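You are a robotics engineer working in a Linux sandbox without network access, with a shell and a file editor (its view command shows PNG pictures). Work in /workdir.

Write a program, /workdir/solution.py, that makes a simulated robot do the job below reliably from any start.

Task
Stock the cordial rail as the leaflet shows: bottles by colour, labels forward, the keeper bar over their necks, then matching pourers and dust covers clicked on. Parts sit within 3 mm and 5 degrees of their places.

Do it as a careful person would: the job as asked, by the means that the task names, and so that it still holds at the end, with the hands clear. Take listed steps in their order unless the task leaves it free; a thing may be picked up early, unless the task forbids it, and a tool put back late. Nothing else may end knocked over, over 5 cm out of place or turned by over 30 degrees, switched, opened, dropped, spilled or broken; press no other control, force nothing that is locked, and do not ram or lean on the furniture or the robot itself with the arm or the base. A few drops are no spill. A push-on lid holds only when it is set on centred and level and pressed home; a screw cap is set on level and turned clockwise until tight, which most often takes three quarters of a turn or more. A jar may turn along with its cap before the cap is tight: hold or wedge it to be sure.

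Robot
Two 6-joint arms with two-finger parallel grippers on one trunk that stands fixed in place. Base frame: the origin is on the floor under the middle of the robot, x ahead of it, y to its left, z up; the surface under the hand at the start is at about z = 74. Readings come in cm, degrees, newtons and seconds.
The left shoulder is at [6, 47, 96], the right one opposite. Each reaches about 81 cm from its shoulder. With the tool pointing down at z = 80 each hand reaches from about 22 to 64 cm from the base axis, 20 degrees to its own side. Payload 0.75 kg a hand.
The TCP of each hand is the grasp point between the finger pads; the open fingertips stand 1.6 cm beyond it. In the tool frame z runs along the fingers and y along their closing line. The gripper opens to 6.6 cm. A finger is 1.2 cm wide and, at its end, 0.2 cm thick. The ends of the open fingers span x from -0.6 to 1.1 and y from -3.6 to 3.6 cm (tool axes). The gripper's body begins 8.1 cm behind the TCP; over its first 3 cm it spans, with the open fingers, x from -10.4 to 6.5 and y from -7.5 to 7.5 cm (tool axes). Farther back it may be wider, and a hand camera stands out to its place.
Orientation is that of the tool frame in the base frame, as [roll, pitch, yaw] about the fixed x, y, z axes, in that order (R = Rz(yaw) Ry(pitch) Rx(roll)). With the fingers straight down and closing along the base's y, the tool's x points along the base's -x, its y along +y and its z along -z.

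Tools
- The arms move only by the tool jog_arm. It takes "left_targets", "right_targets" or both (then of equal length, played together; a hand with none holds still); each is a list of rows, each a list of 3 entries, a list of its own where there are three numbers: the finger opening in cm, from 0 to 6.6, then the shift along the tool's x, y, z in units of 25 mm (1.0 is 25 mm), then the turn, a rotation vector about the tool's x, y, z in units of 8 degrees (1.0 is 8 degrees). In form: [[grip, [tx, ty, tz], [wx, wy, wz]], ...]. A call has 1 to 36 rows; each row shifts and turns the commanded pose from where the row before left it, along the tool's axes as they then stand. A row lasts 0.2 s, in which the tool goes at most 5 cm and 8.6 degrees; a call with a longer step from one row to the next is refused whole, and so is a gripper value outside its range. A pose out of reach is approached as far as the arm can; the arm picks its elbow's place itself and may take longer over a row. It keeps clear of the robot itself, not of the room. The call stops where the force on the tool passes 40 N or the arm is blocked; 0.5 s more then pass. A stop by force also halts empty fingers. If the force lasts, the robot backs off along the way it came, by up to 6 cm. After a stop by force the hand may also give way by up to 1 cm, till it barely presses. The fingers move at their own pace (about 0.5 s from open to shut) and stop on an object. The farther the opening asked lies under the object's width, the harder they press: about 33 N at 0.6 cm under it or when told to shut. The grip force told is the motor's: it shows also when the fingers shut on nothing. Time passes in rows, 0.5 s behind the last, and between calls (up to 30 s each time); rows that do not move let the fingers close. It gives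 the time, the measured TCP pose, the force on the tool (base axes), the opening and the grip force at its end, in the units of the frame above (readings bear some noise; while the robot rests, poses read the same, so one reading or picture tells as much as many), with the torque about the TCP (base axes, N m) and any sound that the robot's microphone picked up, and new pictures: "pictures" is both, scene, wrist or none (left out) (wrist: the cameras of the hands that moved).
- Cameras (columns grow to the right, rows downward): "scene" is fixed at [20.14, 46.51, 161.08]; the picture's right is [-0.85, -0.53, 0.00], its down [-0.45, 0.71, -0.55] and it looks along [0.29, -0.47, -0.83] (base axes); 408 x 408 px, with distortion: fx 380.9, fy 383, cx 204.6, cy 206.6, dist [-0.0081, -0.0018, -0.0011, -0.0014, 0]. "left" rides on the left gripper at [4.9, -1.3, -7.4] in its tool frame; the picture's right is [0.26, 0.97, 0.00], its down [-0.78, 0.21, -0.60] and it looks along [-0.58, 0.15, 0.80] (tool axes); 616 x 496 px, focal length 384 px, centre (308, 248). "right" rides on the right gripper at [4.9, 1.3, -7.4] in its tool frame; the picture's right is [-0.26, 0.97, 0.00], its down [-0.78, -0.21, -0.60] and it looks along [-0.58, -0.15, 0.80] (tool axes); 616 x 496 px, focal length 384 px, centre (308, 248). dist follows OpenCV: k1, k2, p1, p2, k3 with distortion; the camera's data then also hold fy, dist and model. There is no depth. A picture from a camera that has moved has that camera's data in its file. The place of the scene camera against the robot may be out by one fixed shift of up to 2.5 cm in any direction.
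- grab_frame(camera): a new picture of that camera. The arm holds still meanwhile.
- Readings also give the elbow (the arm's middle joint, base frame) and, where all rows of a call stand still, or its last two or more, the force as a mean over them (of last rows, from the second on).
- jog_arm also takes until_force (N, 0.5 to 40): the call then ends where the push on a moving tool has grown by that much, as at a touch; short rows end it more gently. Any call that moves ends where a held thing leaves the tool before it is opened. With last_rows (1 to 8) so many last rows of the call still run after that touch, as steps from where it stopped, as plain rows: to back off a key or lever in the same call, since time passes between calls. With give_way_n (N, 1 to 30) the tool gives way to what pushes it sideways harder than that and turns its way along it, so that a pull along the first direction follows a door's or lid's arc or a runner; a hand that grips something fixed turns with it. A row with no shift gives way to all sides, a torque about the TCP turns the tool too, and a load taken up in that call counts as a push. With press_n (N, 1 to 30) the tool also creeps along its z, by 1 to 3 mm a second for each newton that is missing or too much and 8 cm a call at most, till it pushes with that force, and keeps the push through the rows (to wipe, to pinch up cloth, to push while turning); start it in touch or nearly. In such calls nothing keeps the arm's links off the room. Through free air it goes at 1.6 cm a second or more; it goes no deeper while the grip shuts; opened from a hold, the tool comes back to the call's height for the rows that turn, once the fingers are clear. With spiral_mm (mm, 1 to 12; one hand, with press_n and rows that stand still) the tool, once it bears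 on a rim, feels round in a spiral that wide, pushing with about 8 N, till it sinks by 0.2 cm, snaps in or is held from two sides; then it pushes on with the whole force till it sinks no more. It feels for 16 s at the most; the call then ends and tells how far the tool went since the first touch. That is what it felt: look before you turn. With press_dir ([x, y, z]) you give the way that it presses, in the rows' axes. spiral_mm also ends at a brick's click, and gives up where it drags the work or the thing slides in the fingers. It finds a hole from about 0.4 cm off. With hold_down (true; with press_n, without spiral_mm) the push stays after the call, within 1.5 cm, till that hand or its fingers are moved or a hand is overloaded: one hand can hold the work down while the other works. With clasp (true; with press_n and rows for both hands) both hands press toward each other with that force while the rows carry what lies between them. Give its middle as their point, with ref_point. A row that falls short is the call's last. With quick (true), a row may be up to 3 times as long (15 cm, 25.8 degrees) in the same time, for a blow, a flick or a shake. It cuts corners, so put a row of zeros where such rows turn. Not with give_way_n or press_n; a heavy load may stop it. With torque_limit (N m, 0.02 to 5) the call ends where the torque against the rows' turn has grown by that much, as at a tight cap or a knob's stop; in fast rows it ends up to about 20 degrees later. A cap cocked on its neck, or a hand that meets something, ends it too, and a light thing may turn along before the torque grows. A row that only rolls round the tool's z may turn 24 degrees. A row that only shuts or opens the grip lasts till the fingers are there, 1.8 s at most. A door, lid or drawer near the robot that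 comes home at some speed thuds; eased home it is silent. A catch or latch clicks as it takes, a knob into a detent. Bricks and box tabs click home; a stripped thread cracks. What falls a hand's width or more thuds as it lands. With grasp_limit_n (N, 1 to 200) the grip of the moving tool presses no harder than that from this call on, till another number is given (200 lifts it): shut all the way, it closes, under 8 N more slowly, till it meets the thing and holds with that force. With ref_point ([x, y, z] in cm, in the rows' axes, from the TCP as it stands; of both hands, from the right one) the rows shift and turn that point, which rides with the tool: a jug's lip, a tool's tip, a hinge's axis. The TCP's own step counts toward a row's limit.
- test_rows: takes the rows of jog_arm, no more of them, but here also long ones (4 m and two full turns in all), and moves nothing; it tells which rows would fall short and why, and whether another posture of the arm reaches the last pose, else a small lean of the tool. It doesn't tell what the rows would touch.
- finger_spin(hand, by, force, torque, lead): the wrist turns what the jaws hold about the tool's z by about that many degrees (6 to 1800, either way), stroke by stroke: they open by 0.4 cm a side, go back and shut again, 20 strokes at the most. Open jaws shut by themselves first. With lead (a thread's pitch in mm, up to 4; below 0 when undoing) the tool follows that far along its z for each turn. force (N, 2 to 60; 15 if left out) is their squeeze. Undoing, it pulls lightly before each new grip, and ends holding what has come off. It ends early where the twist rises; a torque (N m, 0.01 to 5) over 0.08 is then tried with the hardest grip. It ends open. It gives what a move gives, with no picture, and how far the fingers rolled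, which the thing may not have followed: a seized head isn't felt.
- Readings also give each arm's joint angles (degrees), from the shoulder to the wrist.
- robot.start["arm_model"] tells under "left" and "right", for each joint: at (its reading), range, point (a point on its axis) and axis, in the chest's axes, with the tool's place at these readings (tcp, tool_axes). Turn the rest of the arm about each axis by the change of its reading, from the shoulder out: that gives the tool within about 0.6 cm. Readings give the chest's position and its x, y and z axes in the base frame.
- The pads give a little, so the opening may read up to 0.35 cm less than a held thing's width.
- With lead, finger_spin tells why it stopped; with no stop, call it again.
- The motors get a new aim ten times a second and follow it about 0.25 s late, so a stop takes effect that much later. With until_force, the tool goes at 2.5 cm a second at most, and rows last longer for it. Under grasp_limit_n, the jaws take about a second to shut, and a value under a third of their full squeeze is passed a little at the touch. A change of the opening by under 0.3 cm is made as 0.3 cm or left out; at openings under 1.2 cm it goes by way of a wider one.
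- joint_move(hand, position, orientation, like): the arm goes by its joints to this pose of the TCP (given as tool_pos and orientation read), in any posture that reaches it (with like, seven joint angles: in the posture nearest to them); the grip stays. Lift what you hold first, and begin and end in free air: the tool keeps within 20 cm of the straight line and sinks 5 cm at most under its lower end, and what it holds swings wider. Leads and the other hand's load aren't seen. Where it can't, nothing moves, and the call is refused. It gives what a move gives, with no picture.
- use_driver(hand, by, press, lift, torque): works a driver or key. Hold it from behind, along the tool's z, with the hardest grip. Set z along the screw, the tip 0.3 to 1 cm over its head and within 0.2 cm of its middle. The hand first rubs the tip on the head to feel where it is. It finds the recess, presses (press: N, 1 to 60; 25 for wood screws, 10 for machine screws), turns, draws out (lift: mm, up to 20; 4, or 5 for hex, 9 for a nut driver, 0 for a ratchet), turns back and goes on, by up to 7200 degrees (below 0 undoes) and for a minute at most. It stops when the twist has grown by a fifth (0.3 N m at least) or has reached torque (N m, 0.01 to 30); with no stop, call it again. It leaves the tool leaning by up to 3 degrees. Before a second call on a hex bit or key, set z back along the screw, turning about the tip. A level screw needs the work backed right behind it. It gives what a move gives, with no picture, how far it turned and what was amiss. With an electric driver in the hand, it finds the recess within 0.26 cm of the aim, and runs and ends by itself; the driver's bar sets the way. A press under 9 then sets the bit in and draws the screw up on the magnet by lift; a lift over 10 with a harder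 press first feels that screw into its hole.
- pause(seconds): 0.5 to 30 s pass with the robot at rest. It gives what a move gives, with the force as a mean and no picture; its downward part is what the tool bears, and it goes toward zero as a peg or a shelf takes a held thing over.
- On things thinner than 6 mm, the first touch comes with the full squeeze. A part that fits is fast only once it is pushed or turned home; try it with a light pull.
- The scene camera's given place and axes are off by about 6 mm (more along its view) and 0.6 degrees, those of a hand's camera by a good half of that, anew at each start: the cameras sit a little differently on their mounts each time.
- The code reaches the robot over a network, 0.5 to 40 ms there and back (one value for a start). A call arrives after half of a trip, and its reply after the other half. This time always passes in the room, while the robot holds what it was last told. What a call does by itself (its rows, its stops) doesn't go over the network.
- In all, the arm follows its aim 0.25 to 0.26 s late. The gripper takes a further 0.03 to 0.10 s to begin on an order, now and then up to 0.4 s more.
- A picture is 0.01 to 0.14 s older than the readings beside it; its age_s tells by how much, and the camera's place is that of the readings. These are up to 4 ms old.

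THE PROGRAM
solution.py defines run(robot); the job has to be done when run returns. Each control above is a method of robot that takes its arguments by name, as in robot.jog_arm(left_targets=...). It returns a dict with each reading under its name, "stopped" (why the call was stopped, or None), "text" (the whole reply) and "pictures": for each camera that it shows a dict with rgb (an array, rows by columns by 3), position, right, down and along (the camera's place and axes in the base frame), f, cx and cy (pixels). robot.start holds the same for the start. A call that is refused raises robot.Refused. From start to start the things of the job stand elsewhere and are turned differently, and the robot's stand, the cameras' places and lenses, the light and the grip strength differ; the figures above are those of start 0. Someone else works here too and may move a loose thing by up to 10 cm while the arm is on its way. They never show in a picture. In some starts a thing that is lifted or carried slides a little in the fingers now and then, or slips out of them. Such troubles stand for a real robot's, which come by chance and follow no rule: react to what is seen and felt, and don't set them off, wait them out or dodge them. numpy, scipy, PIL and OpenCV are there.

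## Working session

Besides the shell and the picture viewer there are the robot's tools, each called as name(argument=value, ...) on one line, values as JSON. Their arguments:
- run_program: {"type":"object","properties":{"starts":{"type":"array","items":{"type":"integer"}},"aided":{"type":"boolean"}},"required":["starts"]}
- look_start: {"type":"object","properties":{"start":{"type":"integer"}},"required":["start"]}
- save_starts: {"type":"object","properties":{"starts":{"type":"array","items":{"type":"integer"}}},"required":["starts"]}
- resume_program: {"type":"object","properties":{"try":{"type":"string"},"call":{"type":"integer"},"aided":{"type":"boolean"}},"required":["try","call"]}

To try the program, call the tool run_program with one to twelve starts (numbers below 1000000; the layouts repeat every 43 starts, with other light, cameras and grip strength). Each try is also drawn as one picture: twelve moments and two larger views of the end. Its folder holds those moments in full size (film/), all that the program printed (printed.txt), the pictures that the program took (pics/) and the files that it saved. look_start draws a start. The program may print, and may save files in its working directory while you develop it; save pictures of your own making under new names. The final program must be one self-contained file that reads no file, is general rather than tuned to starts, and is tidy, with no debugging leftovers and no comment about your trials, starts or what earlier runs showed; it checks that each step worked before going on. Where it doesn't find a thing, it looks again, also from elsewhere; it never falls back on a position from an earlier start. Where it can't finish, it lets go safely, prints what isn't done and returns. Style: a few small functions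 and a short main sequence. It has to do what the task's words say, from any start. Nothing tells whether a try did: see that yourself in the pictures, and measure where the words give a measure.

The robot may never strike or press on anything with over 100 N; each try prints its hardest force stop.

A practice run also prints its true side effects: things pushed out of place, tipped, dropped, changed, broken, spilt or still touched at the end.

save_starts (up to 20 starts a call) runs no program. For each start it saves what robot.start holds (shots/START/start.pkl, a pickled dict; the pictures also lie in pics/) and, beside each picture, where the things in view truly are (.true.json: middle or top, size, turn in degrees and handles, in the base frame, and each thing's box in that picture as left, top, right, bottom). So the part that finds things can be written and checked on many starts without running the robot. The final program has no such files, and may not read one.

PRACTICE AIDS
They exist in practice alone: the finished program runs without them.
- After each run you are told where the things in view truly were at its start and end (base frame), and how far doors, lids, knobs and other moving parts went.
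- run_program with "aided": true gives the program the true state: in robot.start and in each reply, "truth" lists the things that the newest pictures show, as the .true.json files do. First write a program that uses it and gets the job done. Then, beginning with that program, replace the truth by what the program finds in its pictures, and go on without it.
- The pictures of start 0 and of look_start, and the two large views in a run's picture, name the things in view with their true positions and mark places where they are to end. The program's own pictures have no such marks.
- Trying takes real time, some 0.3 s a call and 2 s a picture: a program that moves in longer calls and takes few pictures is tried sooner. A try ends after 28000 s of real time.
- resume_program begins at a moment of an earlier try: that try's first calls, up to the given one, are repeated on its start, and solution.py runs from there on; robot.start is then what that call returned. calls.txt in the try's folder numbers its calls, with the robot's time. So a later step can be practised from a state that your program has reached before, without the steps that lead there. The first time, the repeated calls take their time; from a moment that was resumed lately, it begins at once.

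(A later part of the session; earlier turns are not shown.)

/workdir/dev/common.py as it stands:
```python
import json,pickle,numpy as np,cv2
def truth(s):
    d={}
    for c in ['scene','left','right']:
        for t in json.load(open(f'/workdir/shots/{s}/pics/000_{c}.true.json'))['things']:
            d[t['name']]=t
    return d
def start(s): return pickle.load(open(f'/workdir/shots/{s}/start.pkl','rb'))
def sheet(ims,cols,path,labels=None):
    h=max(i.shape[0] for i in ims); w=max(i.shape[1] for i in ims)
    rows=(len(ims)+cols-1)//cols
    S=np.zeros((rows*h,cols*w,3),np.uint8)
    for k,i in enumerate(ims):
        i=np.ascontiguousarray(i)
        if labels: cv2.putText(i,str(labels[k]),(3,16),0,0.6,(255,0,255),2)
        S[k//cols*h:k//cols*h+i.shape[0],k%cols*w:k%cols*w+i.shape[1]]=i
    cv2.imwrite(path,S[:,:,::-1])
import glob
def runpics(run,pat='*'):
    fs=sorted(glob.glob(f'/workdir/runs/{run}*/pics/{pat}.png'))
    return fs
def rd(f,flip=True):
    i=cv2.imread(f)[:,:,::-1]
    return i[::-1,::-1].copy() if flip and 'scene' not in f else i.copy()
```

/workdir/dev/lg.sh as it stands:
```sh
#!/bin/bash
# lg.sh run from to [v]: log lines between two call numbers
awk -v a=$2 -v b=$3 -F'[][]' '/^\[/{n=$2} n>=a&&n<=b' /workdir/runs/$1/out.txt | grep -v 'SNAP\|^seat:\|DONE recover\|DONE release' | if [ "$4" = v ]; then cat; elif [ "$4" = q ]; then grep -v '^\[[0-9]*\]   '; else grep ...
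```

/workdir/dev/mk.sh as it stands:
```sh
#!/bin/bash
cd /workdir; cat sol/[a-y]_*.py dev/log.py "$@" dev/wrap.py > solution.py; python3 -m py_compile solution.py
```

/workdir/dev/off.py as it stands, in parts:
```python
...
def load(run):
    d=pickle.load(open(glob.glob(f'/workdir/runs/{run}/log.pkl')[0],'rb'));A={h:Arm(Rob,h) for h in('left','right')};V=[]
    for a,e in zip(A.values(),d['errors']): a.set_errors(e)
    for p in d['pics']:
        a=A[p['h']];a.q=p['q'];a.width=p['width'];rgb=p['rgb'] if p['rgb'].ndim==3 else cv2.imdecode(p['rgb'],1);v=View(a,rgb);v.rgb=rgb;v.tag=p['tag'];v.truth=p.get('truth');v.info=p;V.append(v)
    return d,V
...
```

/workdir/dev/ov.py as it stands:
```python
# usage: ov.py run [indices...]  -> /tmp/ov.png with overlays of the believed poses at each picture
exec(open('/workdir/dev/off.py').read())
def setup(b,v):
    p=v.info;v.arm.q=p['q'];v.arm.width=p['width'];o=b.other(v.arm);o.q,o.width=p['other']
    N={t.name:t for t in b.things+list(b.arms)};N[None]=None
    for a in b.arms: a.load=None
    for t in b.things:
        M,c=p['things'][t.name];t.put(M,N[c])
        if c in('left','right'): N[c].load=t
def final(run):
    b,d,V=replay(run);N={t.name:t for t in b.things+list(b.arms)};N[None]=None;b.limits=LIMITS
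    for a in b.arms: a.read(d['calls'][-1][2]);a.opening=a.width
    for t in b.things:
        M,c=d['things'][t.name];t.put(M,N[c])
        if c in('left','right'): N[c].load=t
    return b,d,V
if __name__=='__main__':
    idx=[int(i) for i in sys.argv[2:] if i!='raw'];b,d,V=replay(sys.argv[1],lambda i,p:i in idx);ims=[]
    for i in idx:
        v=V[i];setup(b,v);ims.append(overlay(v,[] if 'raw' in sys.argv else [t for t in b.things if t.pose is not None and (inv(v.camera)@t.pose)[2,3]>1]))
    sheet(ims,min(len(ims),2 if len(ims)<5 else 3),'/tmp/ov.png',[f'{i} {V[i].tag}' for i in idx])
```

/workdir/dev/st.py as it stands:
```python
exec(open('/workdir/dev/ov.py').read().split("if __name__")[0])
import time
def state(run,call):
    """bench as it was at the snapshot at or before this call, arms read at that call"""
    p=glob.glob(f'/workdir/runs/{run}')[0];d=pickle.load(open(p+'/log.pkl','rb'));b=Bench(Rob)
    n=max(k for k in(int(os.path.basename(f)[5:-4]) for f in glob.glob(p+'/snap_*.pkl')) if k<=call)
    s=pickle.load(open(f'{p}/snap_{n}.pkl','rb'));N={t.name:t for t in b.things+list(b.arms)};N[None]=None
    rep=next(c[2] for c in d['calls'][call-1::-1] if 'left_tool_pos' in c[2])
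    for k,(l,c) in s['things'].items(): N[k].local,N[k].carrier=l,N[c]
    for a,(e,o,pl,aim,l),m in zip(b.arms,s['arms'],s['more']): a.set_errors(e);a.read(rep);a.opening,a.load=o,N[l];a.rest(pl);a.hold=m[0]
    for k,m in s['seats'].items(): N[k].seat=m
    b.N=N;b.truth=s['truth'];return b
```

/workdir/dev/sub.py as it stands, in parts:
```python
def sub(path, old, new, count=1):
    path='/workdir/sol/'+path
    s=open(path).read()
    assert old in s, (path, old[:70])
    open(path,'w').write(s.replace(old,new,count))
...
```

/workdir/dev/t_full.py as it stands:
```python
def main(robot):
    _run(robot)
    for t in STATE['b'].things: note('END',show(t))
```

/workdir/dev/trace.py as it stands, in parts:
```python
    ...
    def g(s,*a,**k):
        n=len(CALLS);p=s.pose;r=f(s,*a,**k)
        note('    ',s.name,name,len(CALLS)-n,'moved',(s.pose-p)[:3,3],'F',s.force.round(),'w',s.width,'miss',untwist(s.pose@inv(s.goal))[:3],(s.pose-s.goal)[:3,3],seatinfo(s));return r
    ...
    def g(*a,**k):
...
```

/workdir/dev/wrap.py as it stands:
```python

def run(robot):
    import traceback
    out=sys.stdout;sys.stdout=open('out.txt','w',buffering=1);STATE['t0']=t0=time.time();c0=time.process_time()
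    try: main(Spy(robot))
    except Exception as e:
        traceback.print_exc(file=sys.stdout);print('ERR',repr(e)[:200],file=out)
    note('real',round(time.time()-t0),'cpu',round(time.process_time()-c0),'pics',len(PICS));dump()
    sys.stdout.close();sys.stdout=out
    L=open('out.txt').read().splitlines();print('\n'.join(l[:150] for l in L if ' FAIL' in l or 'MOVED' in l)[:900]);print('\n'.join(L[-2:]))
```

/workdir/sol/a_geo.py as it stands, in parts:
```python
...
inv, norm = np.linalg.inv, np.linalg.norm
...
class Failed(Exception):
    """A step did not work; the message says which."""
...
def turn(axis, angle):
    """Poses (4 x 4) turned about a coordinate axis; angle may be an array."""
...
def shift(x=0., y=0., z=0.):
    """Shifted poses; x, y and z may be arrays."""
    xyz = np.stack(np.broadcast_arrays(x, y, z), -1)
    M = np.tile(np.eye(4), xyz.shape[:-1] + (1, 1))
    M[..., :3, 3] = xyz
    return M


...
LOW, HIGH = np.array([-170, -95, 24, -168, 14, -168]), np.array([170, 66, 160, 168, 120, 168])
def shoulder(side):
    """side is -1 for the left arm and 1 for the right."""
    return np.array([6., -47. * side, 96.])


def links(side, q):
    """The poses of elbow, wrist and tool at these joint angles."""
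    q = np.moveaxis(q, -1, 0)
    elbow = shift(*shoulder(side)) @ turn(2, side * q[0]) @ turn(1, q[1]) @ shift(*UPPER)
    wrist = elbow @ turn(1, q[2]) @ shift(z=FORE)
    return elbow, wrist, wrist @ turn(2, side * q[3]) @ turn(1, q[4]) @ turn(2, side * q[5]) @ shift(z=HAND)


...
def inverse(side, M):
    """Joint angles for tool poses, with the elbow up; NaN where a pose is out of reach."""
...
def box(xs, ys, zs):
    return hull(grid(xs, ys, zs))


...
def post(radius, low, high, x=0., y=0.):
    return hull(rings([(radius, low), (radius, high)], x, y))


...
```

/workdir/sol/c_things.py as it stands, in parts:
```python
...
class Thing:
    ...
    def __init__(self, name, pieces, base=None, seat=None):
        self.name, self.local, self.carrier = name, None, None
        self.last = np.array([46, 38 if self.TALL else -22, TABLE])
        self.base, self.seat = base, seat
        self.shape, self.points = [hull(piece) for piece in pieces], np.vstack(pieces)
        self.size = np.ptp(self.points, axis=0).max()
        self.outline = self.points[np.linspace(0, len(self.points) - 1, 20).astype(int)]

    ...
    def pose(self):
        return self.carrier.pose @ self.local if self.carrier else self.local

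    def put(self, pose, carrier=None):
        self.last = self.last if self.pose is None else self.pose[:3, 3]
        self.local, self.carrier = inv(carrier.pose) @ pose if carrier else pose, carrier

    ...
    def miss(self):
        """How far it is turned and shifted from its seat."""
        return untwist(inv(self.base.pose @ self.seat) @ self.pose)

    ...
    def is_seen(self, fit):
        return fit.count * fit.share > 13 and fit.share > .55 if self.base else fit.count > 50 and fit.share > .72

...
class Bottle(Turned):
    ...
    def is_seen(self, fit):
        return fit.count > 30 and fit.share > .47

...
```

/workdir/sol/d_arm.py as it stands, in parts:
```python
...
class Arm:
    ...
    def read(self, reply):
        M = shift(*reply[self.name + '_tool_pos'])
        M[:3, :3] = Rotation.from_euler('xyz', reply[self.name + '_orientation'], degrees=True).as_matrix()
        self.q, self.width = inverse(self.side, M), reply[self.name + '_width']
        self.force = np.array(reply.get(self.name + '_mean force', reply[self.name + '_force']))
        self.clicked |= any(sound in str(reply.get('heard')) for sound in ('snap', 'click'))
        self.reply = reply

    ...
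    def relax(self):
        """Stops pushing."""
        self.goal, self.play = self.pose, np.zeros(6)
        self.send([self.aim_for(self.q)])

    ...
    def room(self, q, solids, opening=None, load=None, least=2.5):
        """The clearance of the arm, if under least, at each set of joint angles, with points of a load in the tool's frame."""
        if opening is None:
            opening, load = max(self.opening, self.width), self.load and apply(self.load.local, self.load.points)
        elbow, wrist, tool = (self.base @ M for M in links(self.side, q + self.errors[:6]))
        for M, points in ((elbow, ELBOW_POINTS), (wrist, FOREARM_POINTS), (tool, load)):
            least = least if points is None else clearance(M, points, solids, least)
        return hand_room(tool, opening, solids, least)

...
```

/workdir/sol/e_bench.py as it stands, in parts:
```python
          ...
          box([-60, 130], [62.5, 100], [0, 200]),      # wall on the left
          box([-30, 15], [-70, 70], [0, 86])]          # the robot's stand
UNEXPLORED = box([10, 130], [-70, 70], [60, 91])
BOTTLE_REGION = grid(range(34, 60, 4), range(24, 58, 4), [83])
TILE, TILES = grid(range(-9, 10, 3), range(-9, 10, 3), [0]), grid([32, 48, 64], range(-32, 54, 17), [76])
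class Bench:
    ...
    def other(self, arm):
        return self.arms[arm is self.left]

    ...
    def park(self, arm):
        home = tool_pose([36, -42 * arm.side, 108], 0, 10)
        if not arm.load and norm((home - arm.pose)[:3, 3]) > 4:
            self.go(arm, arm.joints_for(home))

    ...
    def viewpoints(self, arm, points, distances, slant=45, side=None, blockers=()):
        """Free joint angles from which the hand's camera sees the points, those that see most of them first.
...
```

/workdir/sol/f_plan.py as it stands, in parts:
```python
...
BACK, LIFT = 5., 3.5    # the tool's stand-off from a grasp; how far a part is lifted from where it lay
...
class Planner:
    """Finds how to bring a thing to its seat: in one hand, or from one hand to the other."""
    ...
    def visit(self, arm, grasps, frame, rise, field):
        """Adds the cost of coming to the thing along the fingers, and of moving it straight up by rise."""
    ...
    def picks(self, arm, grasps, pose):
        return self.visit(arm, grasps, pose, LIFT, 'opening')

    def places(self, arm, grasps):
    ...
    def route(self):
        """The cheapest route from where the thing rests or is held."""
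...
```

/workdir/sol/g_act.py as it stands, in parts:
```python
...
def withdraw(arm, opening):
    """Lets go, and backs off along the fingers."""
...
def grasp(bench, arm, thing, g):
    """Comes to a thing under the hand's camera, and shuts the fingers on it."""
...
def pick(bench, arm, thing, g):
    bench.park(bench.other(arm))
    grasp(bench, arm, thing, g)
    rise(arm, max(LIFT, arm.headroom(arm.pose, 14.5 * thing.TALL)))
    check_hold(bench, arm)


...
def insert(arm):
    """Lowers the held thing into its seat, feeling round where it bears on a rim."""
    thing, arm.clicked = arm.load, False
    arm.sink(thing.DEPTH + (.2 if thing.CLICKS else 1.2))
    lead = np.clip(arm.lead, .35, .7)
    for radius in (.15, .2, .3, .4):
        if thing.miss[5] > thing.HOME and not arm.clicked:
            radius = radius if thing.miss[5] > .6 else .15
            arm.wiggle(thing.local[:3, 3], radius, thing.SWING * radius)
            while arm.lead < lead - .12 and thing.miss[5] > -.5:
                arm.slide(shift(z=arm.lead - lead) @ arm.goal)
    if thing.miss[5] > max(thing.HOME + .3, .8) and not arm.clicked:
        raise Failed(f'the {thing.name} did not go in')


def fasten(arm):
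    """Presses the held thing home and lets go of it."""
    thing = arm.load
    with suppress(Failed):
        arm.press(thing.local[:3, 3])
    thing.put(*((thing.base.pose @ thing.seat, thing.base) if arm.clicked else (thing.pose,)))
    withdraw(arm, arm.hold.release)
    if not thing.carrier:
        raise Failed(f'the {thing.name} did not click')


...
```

```bash
cd /workdir; cat > /tmp/d.py <<'EOF'
exec(open('/workdir/dev/off.py').read())
d=pickle.load(open('/workdir/runs/037_start10/log.pkl','rb'))
for n in (665,888,979):
    for c in d['calls'][n-2:n]:
        if c[0]=='jog_arm':
            r=c[2];print(n,len(c[1].get('left_targets',[])),r['left_joint angles'],inverse(-1,(lambda M:M)(shift(*r['left_tool_pos'])@np.block([[Rotation.from_euler('xyz',r['left_orientation'],degrees=True).as_matrix(),np.zeros((3,1))],[np.zeros((1,3)),1]]))),r['left_tool_pos'],{k:v for k,v in r.items() if 'reach' in k})
print(LOW,HIGH,[j['range'] for j in start(0)['arm_model']['left']['joints']] if 'joints' in start(0)['arm_model']['left'] else start(0)['arm_model']['left'])
EOF
python3 /tmp/d.py;  W=220 bash dev/lg.sh 037_start4 850 880 v | tail -22; W=220 bash dev/lg.sh 037_start4 1005 1035 v | tail -24
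```

```text
665 36 [18.5, -27.9, 0.0, 141.2, -1.2, 106.2, 45.9] [ 18.48 -27.92 141.26  -1.14 106.13  45.93] [11.87, 45.44, 97.99] {'left hand out of reach, approached as far as the arm can': "row 28 (row 28: the arm would meet the robot's body; short by 0.1 cm and 3.0 degrees)"}
888 36 [61.9, -12.1, 0.0, 135.2, -33.8, 113.5, 32.0] [ 61.91 -12.09 135.16 -33.78 113.51  32.12] [19.55, 43.25, 101.8] {}
888 34 [-12.9, -77.0, 0.0, 145.9, 31.9, 72.5, 28.3] [  1.57 -76.95 145.91  22.05  66.3   41.27] [19.51, 39.76, 106.4] {'left hand out of reach, approached as far as the arm can': "row 22 (row 22: the arm would meet the robot's body; short by 0.3 cm and 2.0 degrees)"}
979 36 [-14.0, -80.5, 0.0, 139.7, 30.4, 74.0, 66.8] [ 165.8   -68.07  139.65  -55.72  143.83 -153.88] [18.42, 40.09, 110.81] {'left hand out of reach, approached as far as the arm can': "row 6 (row 6: the arm would meet the robot's body; short by 1.6 cm and 4.0 degrees)"}
[-170  -95   24 -168   14 -168] [170  66 160 168 120 168] {'at': [43.92, 21.19, 0.0, 79.59, 0.07, 80.57, 43.68], 'range': [[-175.0, 175.0], [-104.0, 70.0], [0.0, 0.0], [2.0, 178.0], [-175.0, 175.0], [-105.0, 126.0], [-175.0, 175.0]], 'point': [[6.0, 47.0, -4.8], [6.0, 47.0, 0.0], [6.0, 47.0, 0.0], [17.81, 35.63, 25.82], [31.96, 22.0, 22.08], [39.04, 15.19, 20.21], [38.85, 15.35, 9.74]], 'axis': [[0.0, 0.0, -1.0], [0.6936, 0.7203, 0.0], [0.0, 0.0, 0.0], [0.6936, 0.7203, 0.0], [-0.7076, 0.6814, 0.1871], [0.6935, 0.7205, -0.0011], [0.0177, -0.0155, 0.9997]], 'slides': [False, False, False, False, False, False, False], 'tcp': [38.69, 15.5, 0.24], 'tool_axes': [[-0.9999, 0.003, 0.017], [0.0033, 0.9999, 0.0154], [-0.0169, 0.0155, -0.9997]]}
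[854] right slide 1 moved [-0.66 -0.68 1.45] F [6. 8. -1.] w 4.34 miss [0.19 0.25 -0.15] [-0.03 -0.03 -0.01] 
[855] right slide 1 moved [-0.96 -1.31 2.25] F [6. 7. -1.] w 4.34 miss [0.02 0.19 0.04] [0.07 -0.06 -0.] 
[855] DONE fasten blue pourer [44.74 4.43 90.34] yaw -81.5 tilt 0.7 truth ([45.1, 4.5, 90.3], -171.0, 0) t 1724
[857] right grip 1 moved [0. -0.15 -0.05] F [6. 7. -1.] w 6.6 miss [-0.17 -0.06 0.09] [0.08 -0.21 -0.05] 
[861] fit green dust cover 140 0.93 turn [-0.09 0.07 0.06] move [0. -0. 0.01] pic 131
[861] fit green dust cover 140 0.93 turn [-0.01 0.01 0.03] move [0. -0. 0.] pic 131
[861] fit yellow dust cover 130 0.83 turn [0. -0.04 -0.03] move [-0.03 0.02 -0.02] pic 131
[861] fit blue dust cover 89 0.85 turn [0.44 0.77 -0.01] move [-0.03 0.02 -0.03] pic 131
[861] DONE locate green dust cover [35.55 -19.33 75.49] yaw -130.2 tilt 95.0 truth ([35.8, -19.3, 75.5], -29.0, 93) t 1735
[861] ROUTE green dust cover 8.6 right w 1.54 2.54 2.74 tilt 4 cam over at [-1. 0.07 1.08] -> tilt 20 cam under at [0.02 -0. 4.12] PASSED cpu 1.3
[862] right grip 1 moved [-0.02 -0.01 0.] F [-11. -6. 0.] w 2.6 miss [-0.06 0.06 0.14] [-0.02 -0.01 0.] 
[864] fit green dust cover 78 1.0 turn [-1.16 0.67 -2.12] move [0.02 0.17 -0.] pic 132
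[868] right line_up 4 moved [0.16 0.27 -2.18] F [0. 0. 3.] w 2.6 miss [-0.15 0.06 -0.12] [0. 0.04 -0.07] 
[869] fit green dust cover 78 1.0 turn [-0.19 0.12 -0.29] move [-0.05 -0.01 0.04] pic 133
[871] right line_up 2 moved [0. -0.08 -0.69] F [-1. -0. 1.] w 2.6 miss [-0.27 0.01 -0.03] [0.03 0. -0.2] 
[872] right slide 1 moved [0.03 -0.09 -1.36] F [-6. -4. 24.] w 2.58 miss [-0.13 -0.12 -0.64] [0.01 0.1 0.84] 
[874] right grip 1 moved [0. 0. 0.] F [-1. -0. 3.] w 2.6 miss [-0.14 -0.03 0.1] [-0.02 0.01 0.02] 
[875] right slide 1 moved [0.01 0.02 0.36] F [1. 1. -4.] w 2.6 miss [-0.36 0. 0.01] [0.01 -0.02 -0.32] 
[876] right slide 1 moved [-0.03 0.06 1.59] F [1. -1. -4.] w 2.6 miss [-0.43 0.07 -0.27] [0.02 -0.08 -0.22] 
[877] right slide 1 moved [-0.06 0.16 3.06] F [0. 2. -4.] w 2.6 miss [-0.16 -0.07 -0.23] [0.02 -0.15 0.04] 
[877] FAIL pick the fingers missed the green dust cover
[878] right grip 1 moved [-0.11 0.07 0.08] F [-0. -0. -4.] w 6.6 miss [-0.09 0.38 -0.05] [-0.09 -0.08 0.13] 
[1005] fit red dust cover 65 0.86 turn [-0.16 -0.4 -0.04] move [-0.03 0.01 0.03] pic 151
[1011] right line_up 6 moved [0.2 -0.03 -0.48] F [-9. -6. 2.] w 2.6 miss [-0.19 -0.15 -0.21] [0.06 0.04 0.02] 
[1012] right slide 1 moved [0.57 -0.13 -2.24] F [-10. -6. 3.] w 2.6 miss [-0.22 -0.25 -0.12] [-0. 0.03 0.09] 
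[1013] right grip 1 moved [0.12 -0.02 -0.07] F [-10. -5. 3.] w 1.36 miss [-0.29 -0.22 0.36] [0.12 0.01 0.02] 
[1014] right slide 1 moved [-0.1 -0.12 0.18] F [-1. -0. -2.] w 1.34 miss [-0.32 0.54 -0.03] [-0.1 -0.12 -0.12] 
[1015] right slide 1 moved [0.17 0.11 0.4] F [12. 8. -4.] w 1.34 miss [-0.03 -0.09 0.11] [0.07 -0.01 -0.12] 
[1016] right slide 1 moved [0.06 0.01 0.67] F [11. 6. -4.] w 1.34 miss [0.09 -0.34 0.07] [0.13 0. 0.05] 
[1017] right slide 1 moved [-0.14 -0.12 0.72] F [1. 1. -4.] w 1.34 miss [-0.32 0.23 -0.19] [-0.01 -0.12 -0.03] 
[1018] right slide 1 moved [0.23 0.23 2.] F [13. 7. -3.] w 1.34 miss [0.46 -0.77 -0.06] [0.22 0.11 0.47] 
[1019] fit red dust cover NONE 15 0.68 pic 152
[1019] DONE pick red dust cover [61.77 -19.67 78.97] yaw 159.8 tilt 79.3 truth ([62.2, -19.8, 79.1], 40.0, 79) t 1951
[1022] right line_up 2 moved [0.58 -0.23 -0.97] F [9. 15. -2.] w 1.34 miss [-0.33 0.2 0.12] [0.14 -0.12 -0.54] seat [-0.33 0.2 0.12] [0.14 -0.13 3.86]
[1022] DONE carry red dust cover [50.68 15.7 95.97] yaw 45.7 tilt 1.5 truth ([50.8, 15.5, 95.9], -115.0, 2) t 1959
[1023] left grip 1 moved [-0.06 0.07 0.37] F [-1. -0. -2.] w 6.6 miss [-0.36 -0.42 0.62] [-0.06 0.07 0.37] 
[1027] anchor 270 0.62 [-0.41 -0.43 -0.18 -0.01 -0.02 0.04] cam [46.95 28.04 103.74]
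[1027] anchor 294 0.63 [-0.24 -0.25 0.1 0.03 0.07 -0.01] cam [61.38 27.2 102.77]
[1027] fit red dust cover 89 0.79 turn [1.96 -2.31 0.07] move [-0.31 -0.02 0.07] pic 154
[1027] FAIL aim out of the right arm's reach
[1028] right slide 1 moved [-0.09 0.05 0.15] F [5. 11. -1.] w 1.34 miss [0.02 -0.3 0.15] [-0.09 0.05 0.15] seat [1.66 -2.41 0.34] [-0.26 -0.1 4.08]
[1029] fit red dust cover 24 1.0 turn [-1.62 0.2 -0.2] move [0.13 -0.22 -0.06] pic 155
[1029] ROUTE red dust cover 30.0 right w 1.54 0.0 0.0 tilt 63 cam under at [-0.32 0.04 1.78] -> DETOUR cpu 0.8
[1035] right line_up 4 moved [-0.25 0.21 -0.74] F [1. -0. 1.] w 1.34 miss [-0.21 -0.16 -0.41] [0.08 0.08 0.09] 
```

```bash
cd /workdir; python3 dev/ov.py 037_start4 131 133
```

```text
(no output)
```

View /tmp/ov.png

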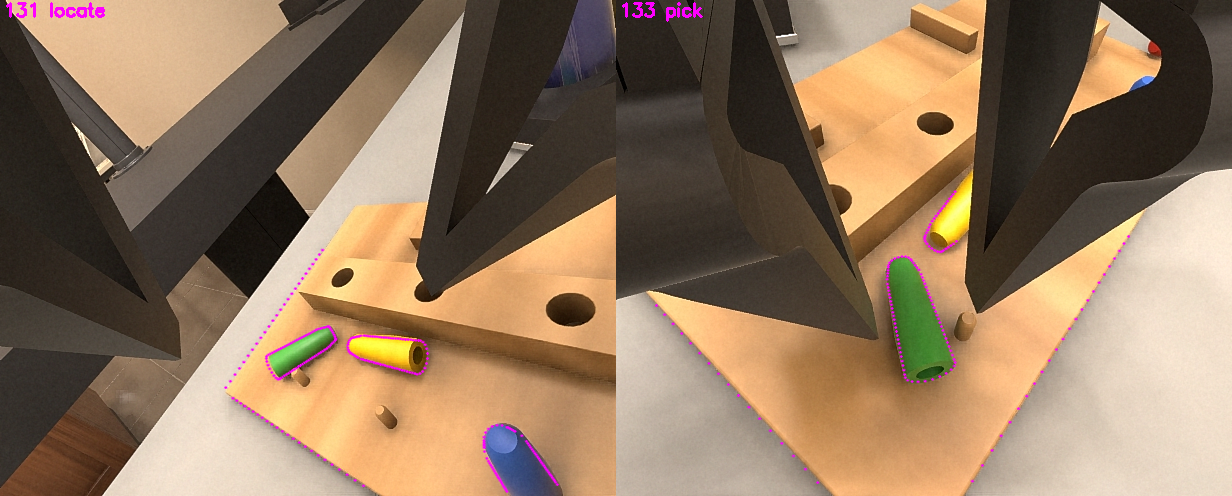

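```bash
cd /workdir; cat > /tmp/e.py <<'EOF'
exec(open('/workdir/dev/sub.py').read())
sub('c_things.py',"        self.name, self.local, self.carrier = name, None, None\n","        self.name, self.local, self.carrier, self.tried = name, None, None, []\n")
sub('f_plan.py','''        return self.visit(arm, grasps, pose, LIFT, 'opening')
''','''        """The grasps with which an arm can lift the thing; those like one that was tried before cost more."""
        grasps = grasps.copy()
        for tool in self.thing.tried:
            grasps.cost += 5 * np.exp(-2 * norm(pose @ grasps.pose - tool, axis=(1, 2)) ** 2)
        return self.visit(arm, grasps, pose, LIFT, 'opening')
''')
sub('g_act.py','''    bench.park(bench.other(arm))
    grasp(bench, arm, thing, g)
''','''    thing.tried.append(thing.pose @ g.pose)
    bench.park(bench.other(arm))
    grasp(bench, arm, thing, g)
''')
sub('d_arm.py','''        elbow, wrist, tool = (self.base @ M for M in links(self.side, q + self.errors[:6]))
        for M, points''','''        elbow, wrist, tool = (self.base @ M for M in links(self.side, q + self.errors[:6]))
        least = np.minimum(least, (inv(shift(*shoulder(self.side)) @ turn(2, self.side * q[:, 0])) @ wrist)[:, 0, 3] - 7)
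        for M, points''')
sub('d_arm.py','''        """The clearance of the arm, if under least, at each set of joint angles, with points of a load in the tool's frame."""''',
'''        """The clearance of the arm, if under least, at each set of joint angles, with points of a load in the tool's frame.

        The wrist also has to keep clear of the upright axis through the shoulder.
        """''')
sub('e_bench.py','''          box([-30, 15], [-70, 70], [0, 86])]          # the robot's stand
''','''          box([-30, 15], [-70, 70], [0, 86]),          # the robot's stand
          *(post(7, 86, 101, *shoulder(side)[:2]) for side in (-1, 1))]
''')
sub('g_act.py','''    if thing.miss[5] > max(thing.HOME + .3, .8) and not arm.clicked:
''','''    if not arm.clicked and (thing.miss[5] > max(thing.HOME + .3, .8) or thing.CLICKS and norm(thing.miss[3:5]) > .6):
''')
sub('g_act.py','''    thing.put(*((thing.base.pose @ thing.seat, thing.base) if arm.clicked else (thing.pose,)))
    withdraw(arm, arm.hold.release)
    if not thing.carrier:
        raise Failed(f'the {thing.name} did not click')
''','''    if not arm.clicked:
        arm.relax()
        raise Failed(f'the {thing.name} did not click')
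    thing.put(thing.base.pose @ thing.seat, thing.base)
    withdraw(arm, arm.hold.release)
''')
sub('c_things.py',"return fit.count * fit.share > 13 and fit.share > .55 if self.base else","return fit.count * fit.share > 13 and fit.share > (.47 if self.carrier else .55) if self.base else")
sub('c_things.py',"return fit.count > 30 and fit.share > .47","return fit.count > 30 and fit.share > (.4 if self.carrier else .44)")
EOF
python3 /tmp/e.py; cat > /tmp/f.py <<'EOF'
exec(open('/workdir/dev/st.py').read())
for call in (1053,1300):
    b=state('037_start13',call);t=b.N['green dust cover'];print(t.pose[:3,3],[(c.name,c.carrier and c.carrier.name) for c in b.covers])
    c=time.process_time()
    try:
        r=Planner(b,t).route();M=t.pose@r.grasp.pose;print(r.cost,r.arm.name,r.grasp.width,r.grasp.opening,np.degrees(np.arccos(-M[2,2])),r.take is not None,time.process_time()-c)
    except Failed as e: print(e)
for run,call in (('037_start1',74),('037_start13',68),('037_start4',861)):
    b=state(run,call);t=b.N['green bottle' if call<100 else 'green dust cover']
    for k in range(3):
        r=Planner(b,t).route();M=t.pose@r.grasp.pose;print(r.cost,r.arm.name,r.grasp.width,r.grasp.opening,M[:3,2],M[:3,0],r.take is not None);t.tried.append(M)
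    c=time.process_time();q=b.viewpoints(b.left,TILES[5]+TILE,(26,36));print(len(q),time.process_time()-c)
EOF
python3 /tmp/f.py
```

```text
[ 37.45 -23.15  75.74] [('green dust cover', None), ('red dust cover', None), ('yellow dust cover', None), ('blue dust cover', None)]
13.847129300375428 right 4.15 5.15 12.50238096146485 True 4.411064174
[ 37.56 -23.1   75.63] [('green dust cover', None), ('red dust cover', 'red pourer'), ('yellow dust cover', 'yellow pourer'), ('blue dust cover', 'blue pourer')]
15.206012698361713 right 4.15 4.65 6.332579510455782 True 4.414643387000001
3.065387372917232 left 2.0 3.6 [-0.1   0.68 -0.72] [-0.11  0.72  0.69] False
3.234096876794553 left 2.0 3.6 [-0.13  0.67 -0.73] [ 0.14 -0.71 -0.69] False
5.721122595348616 left 2.0 3.6 [-0.39  0.44 -0.81] [-0.54  0.61  0.59] False
134 0.04431225700000141
2.045373378197125 left 2.0 3.6 [ 0.31 -0.47 -0.82] [ 0.46 -0.69  0.57] False
2.0981813251479227 left 2.0 3.6 [ 0.35 -0.43 -0.83] [-0.53  0.64 -0.56] False
4.223684494169845 left 2.0 3.6 [ 0.68  0.17 -0.72] [0.69 0.17 0.7 ] False
155 0.046908787999999646
9.657665795954442 right 1.523458516278755 2.023458516278755 [ 0.12 -0.03 -0.99] [-0.6  -0.8  -0.05] True
14.623920859435366 right 4.15 4.65 [-0.13  0.01 -0.99] [ 0.78 -0.61 -0.11] True
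14.180545187276776 right 4.15 4.65 [-0.11 -0.   -0.99] [-0.79  0.61  0.08] True
154 0.0791523900000044
```

```bash
cd /workdir; bash dev/mk.sh dev/trace.py dev/t_full.py
```

```text
(no output)
```

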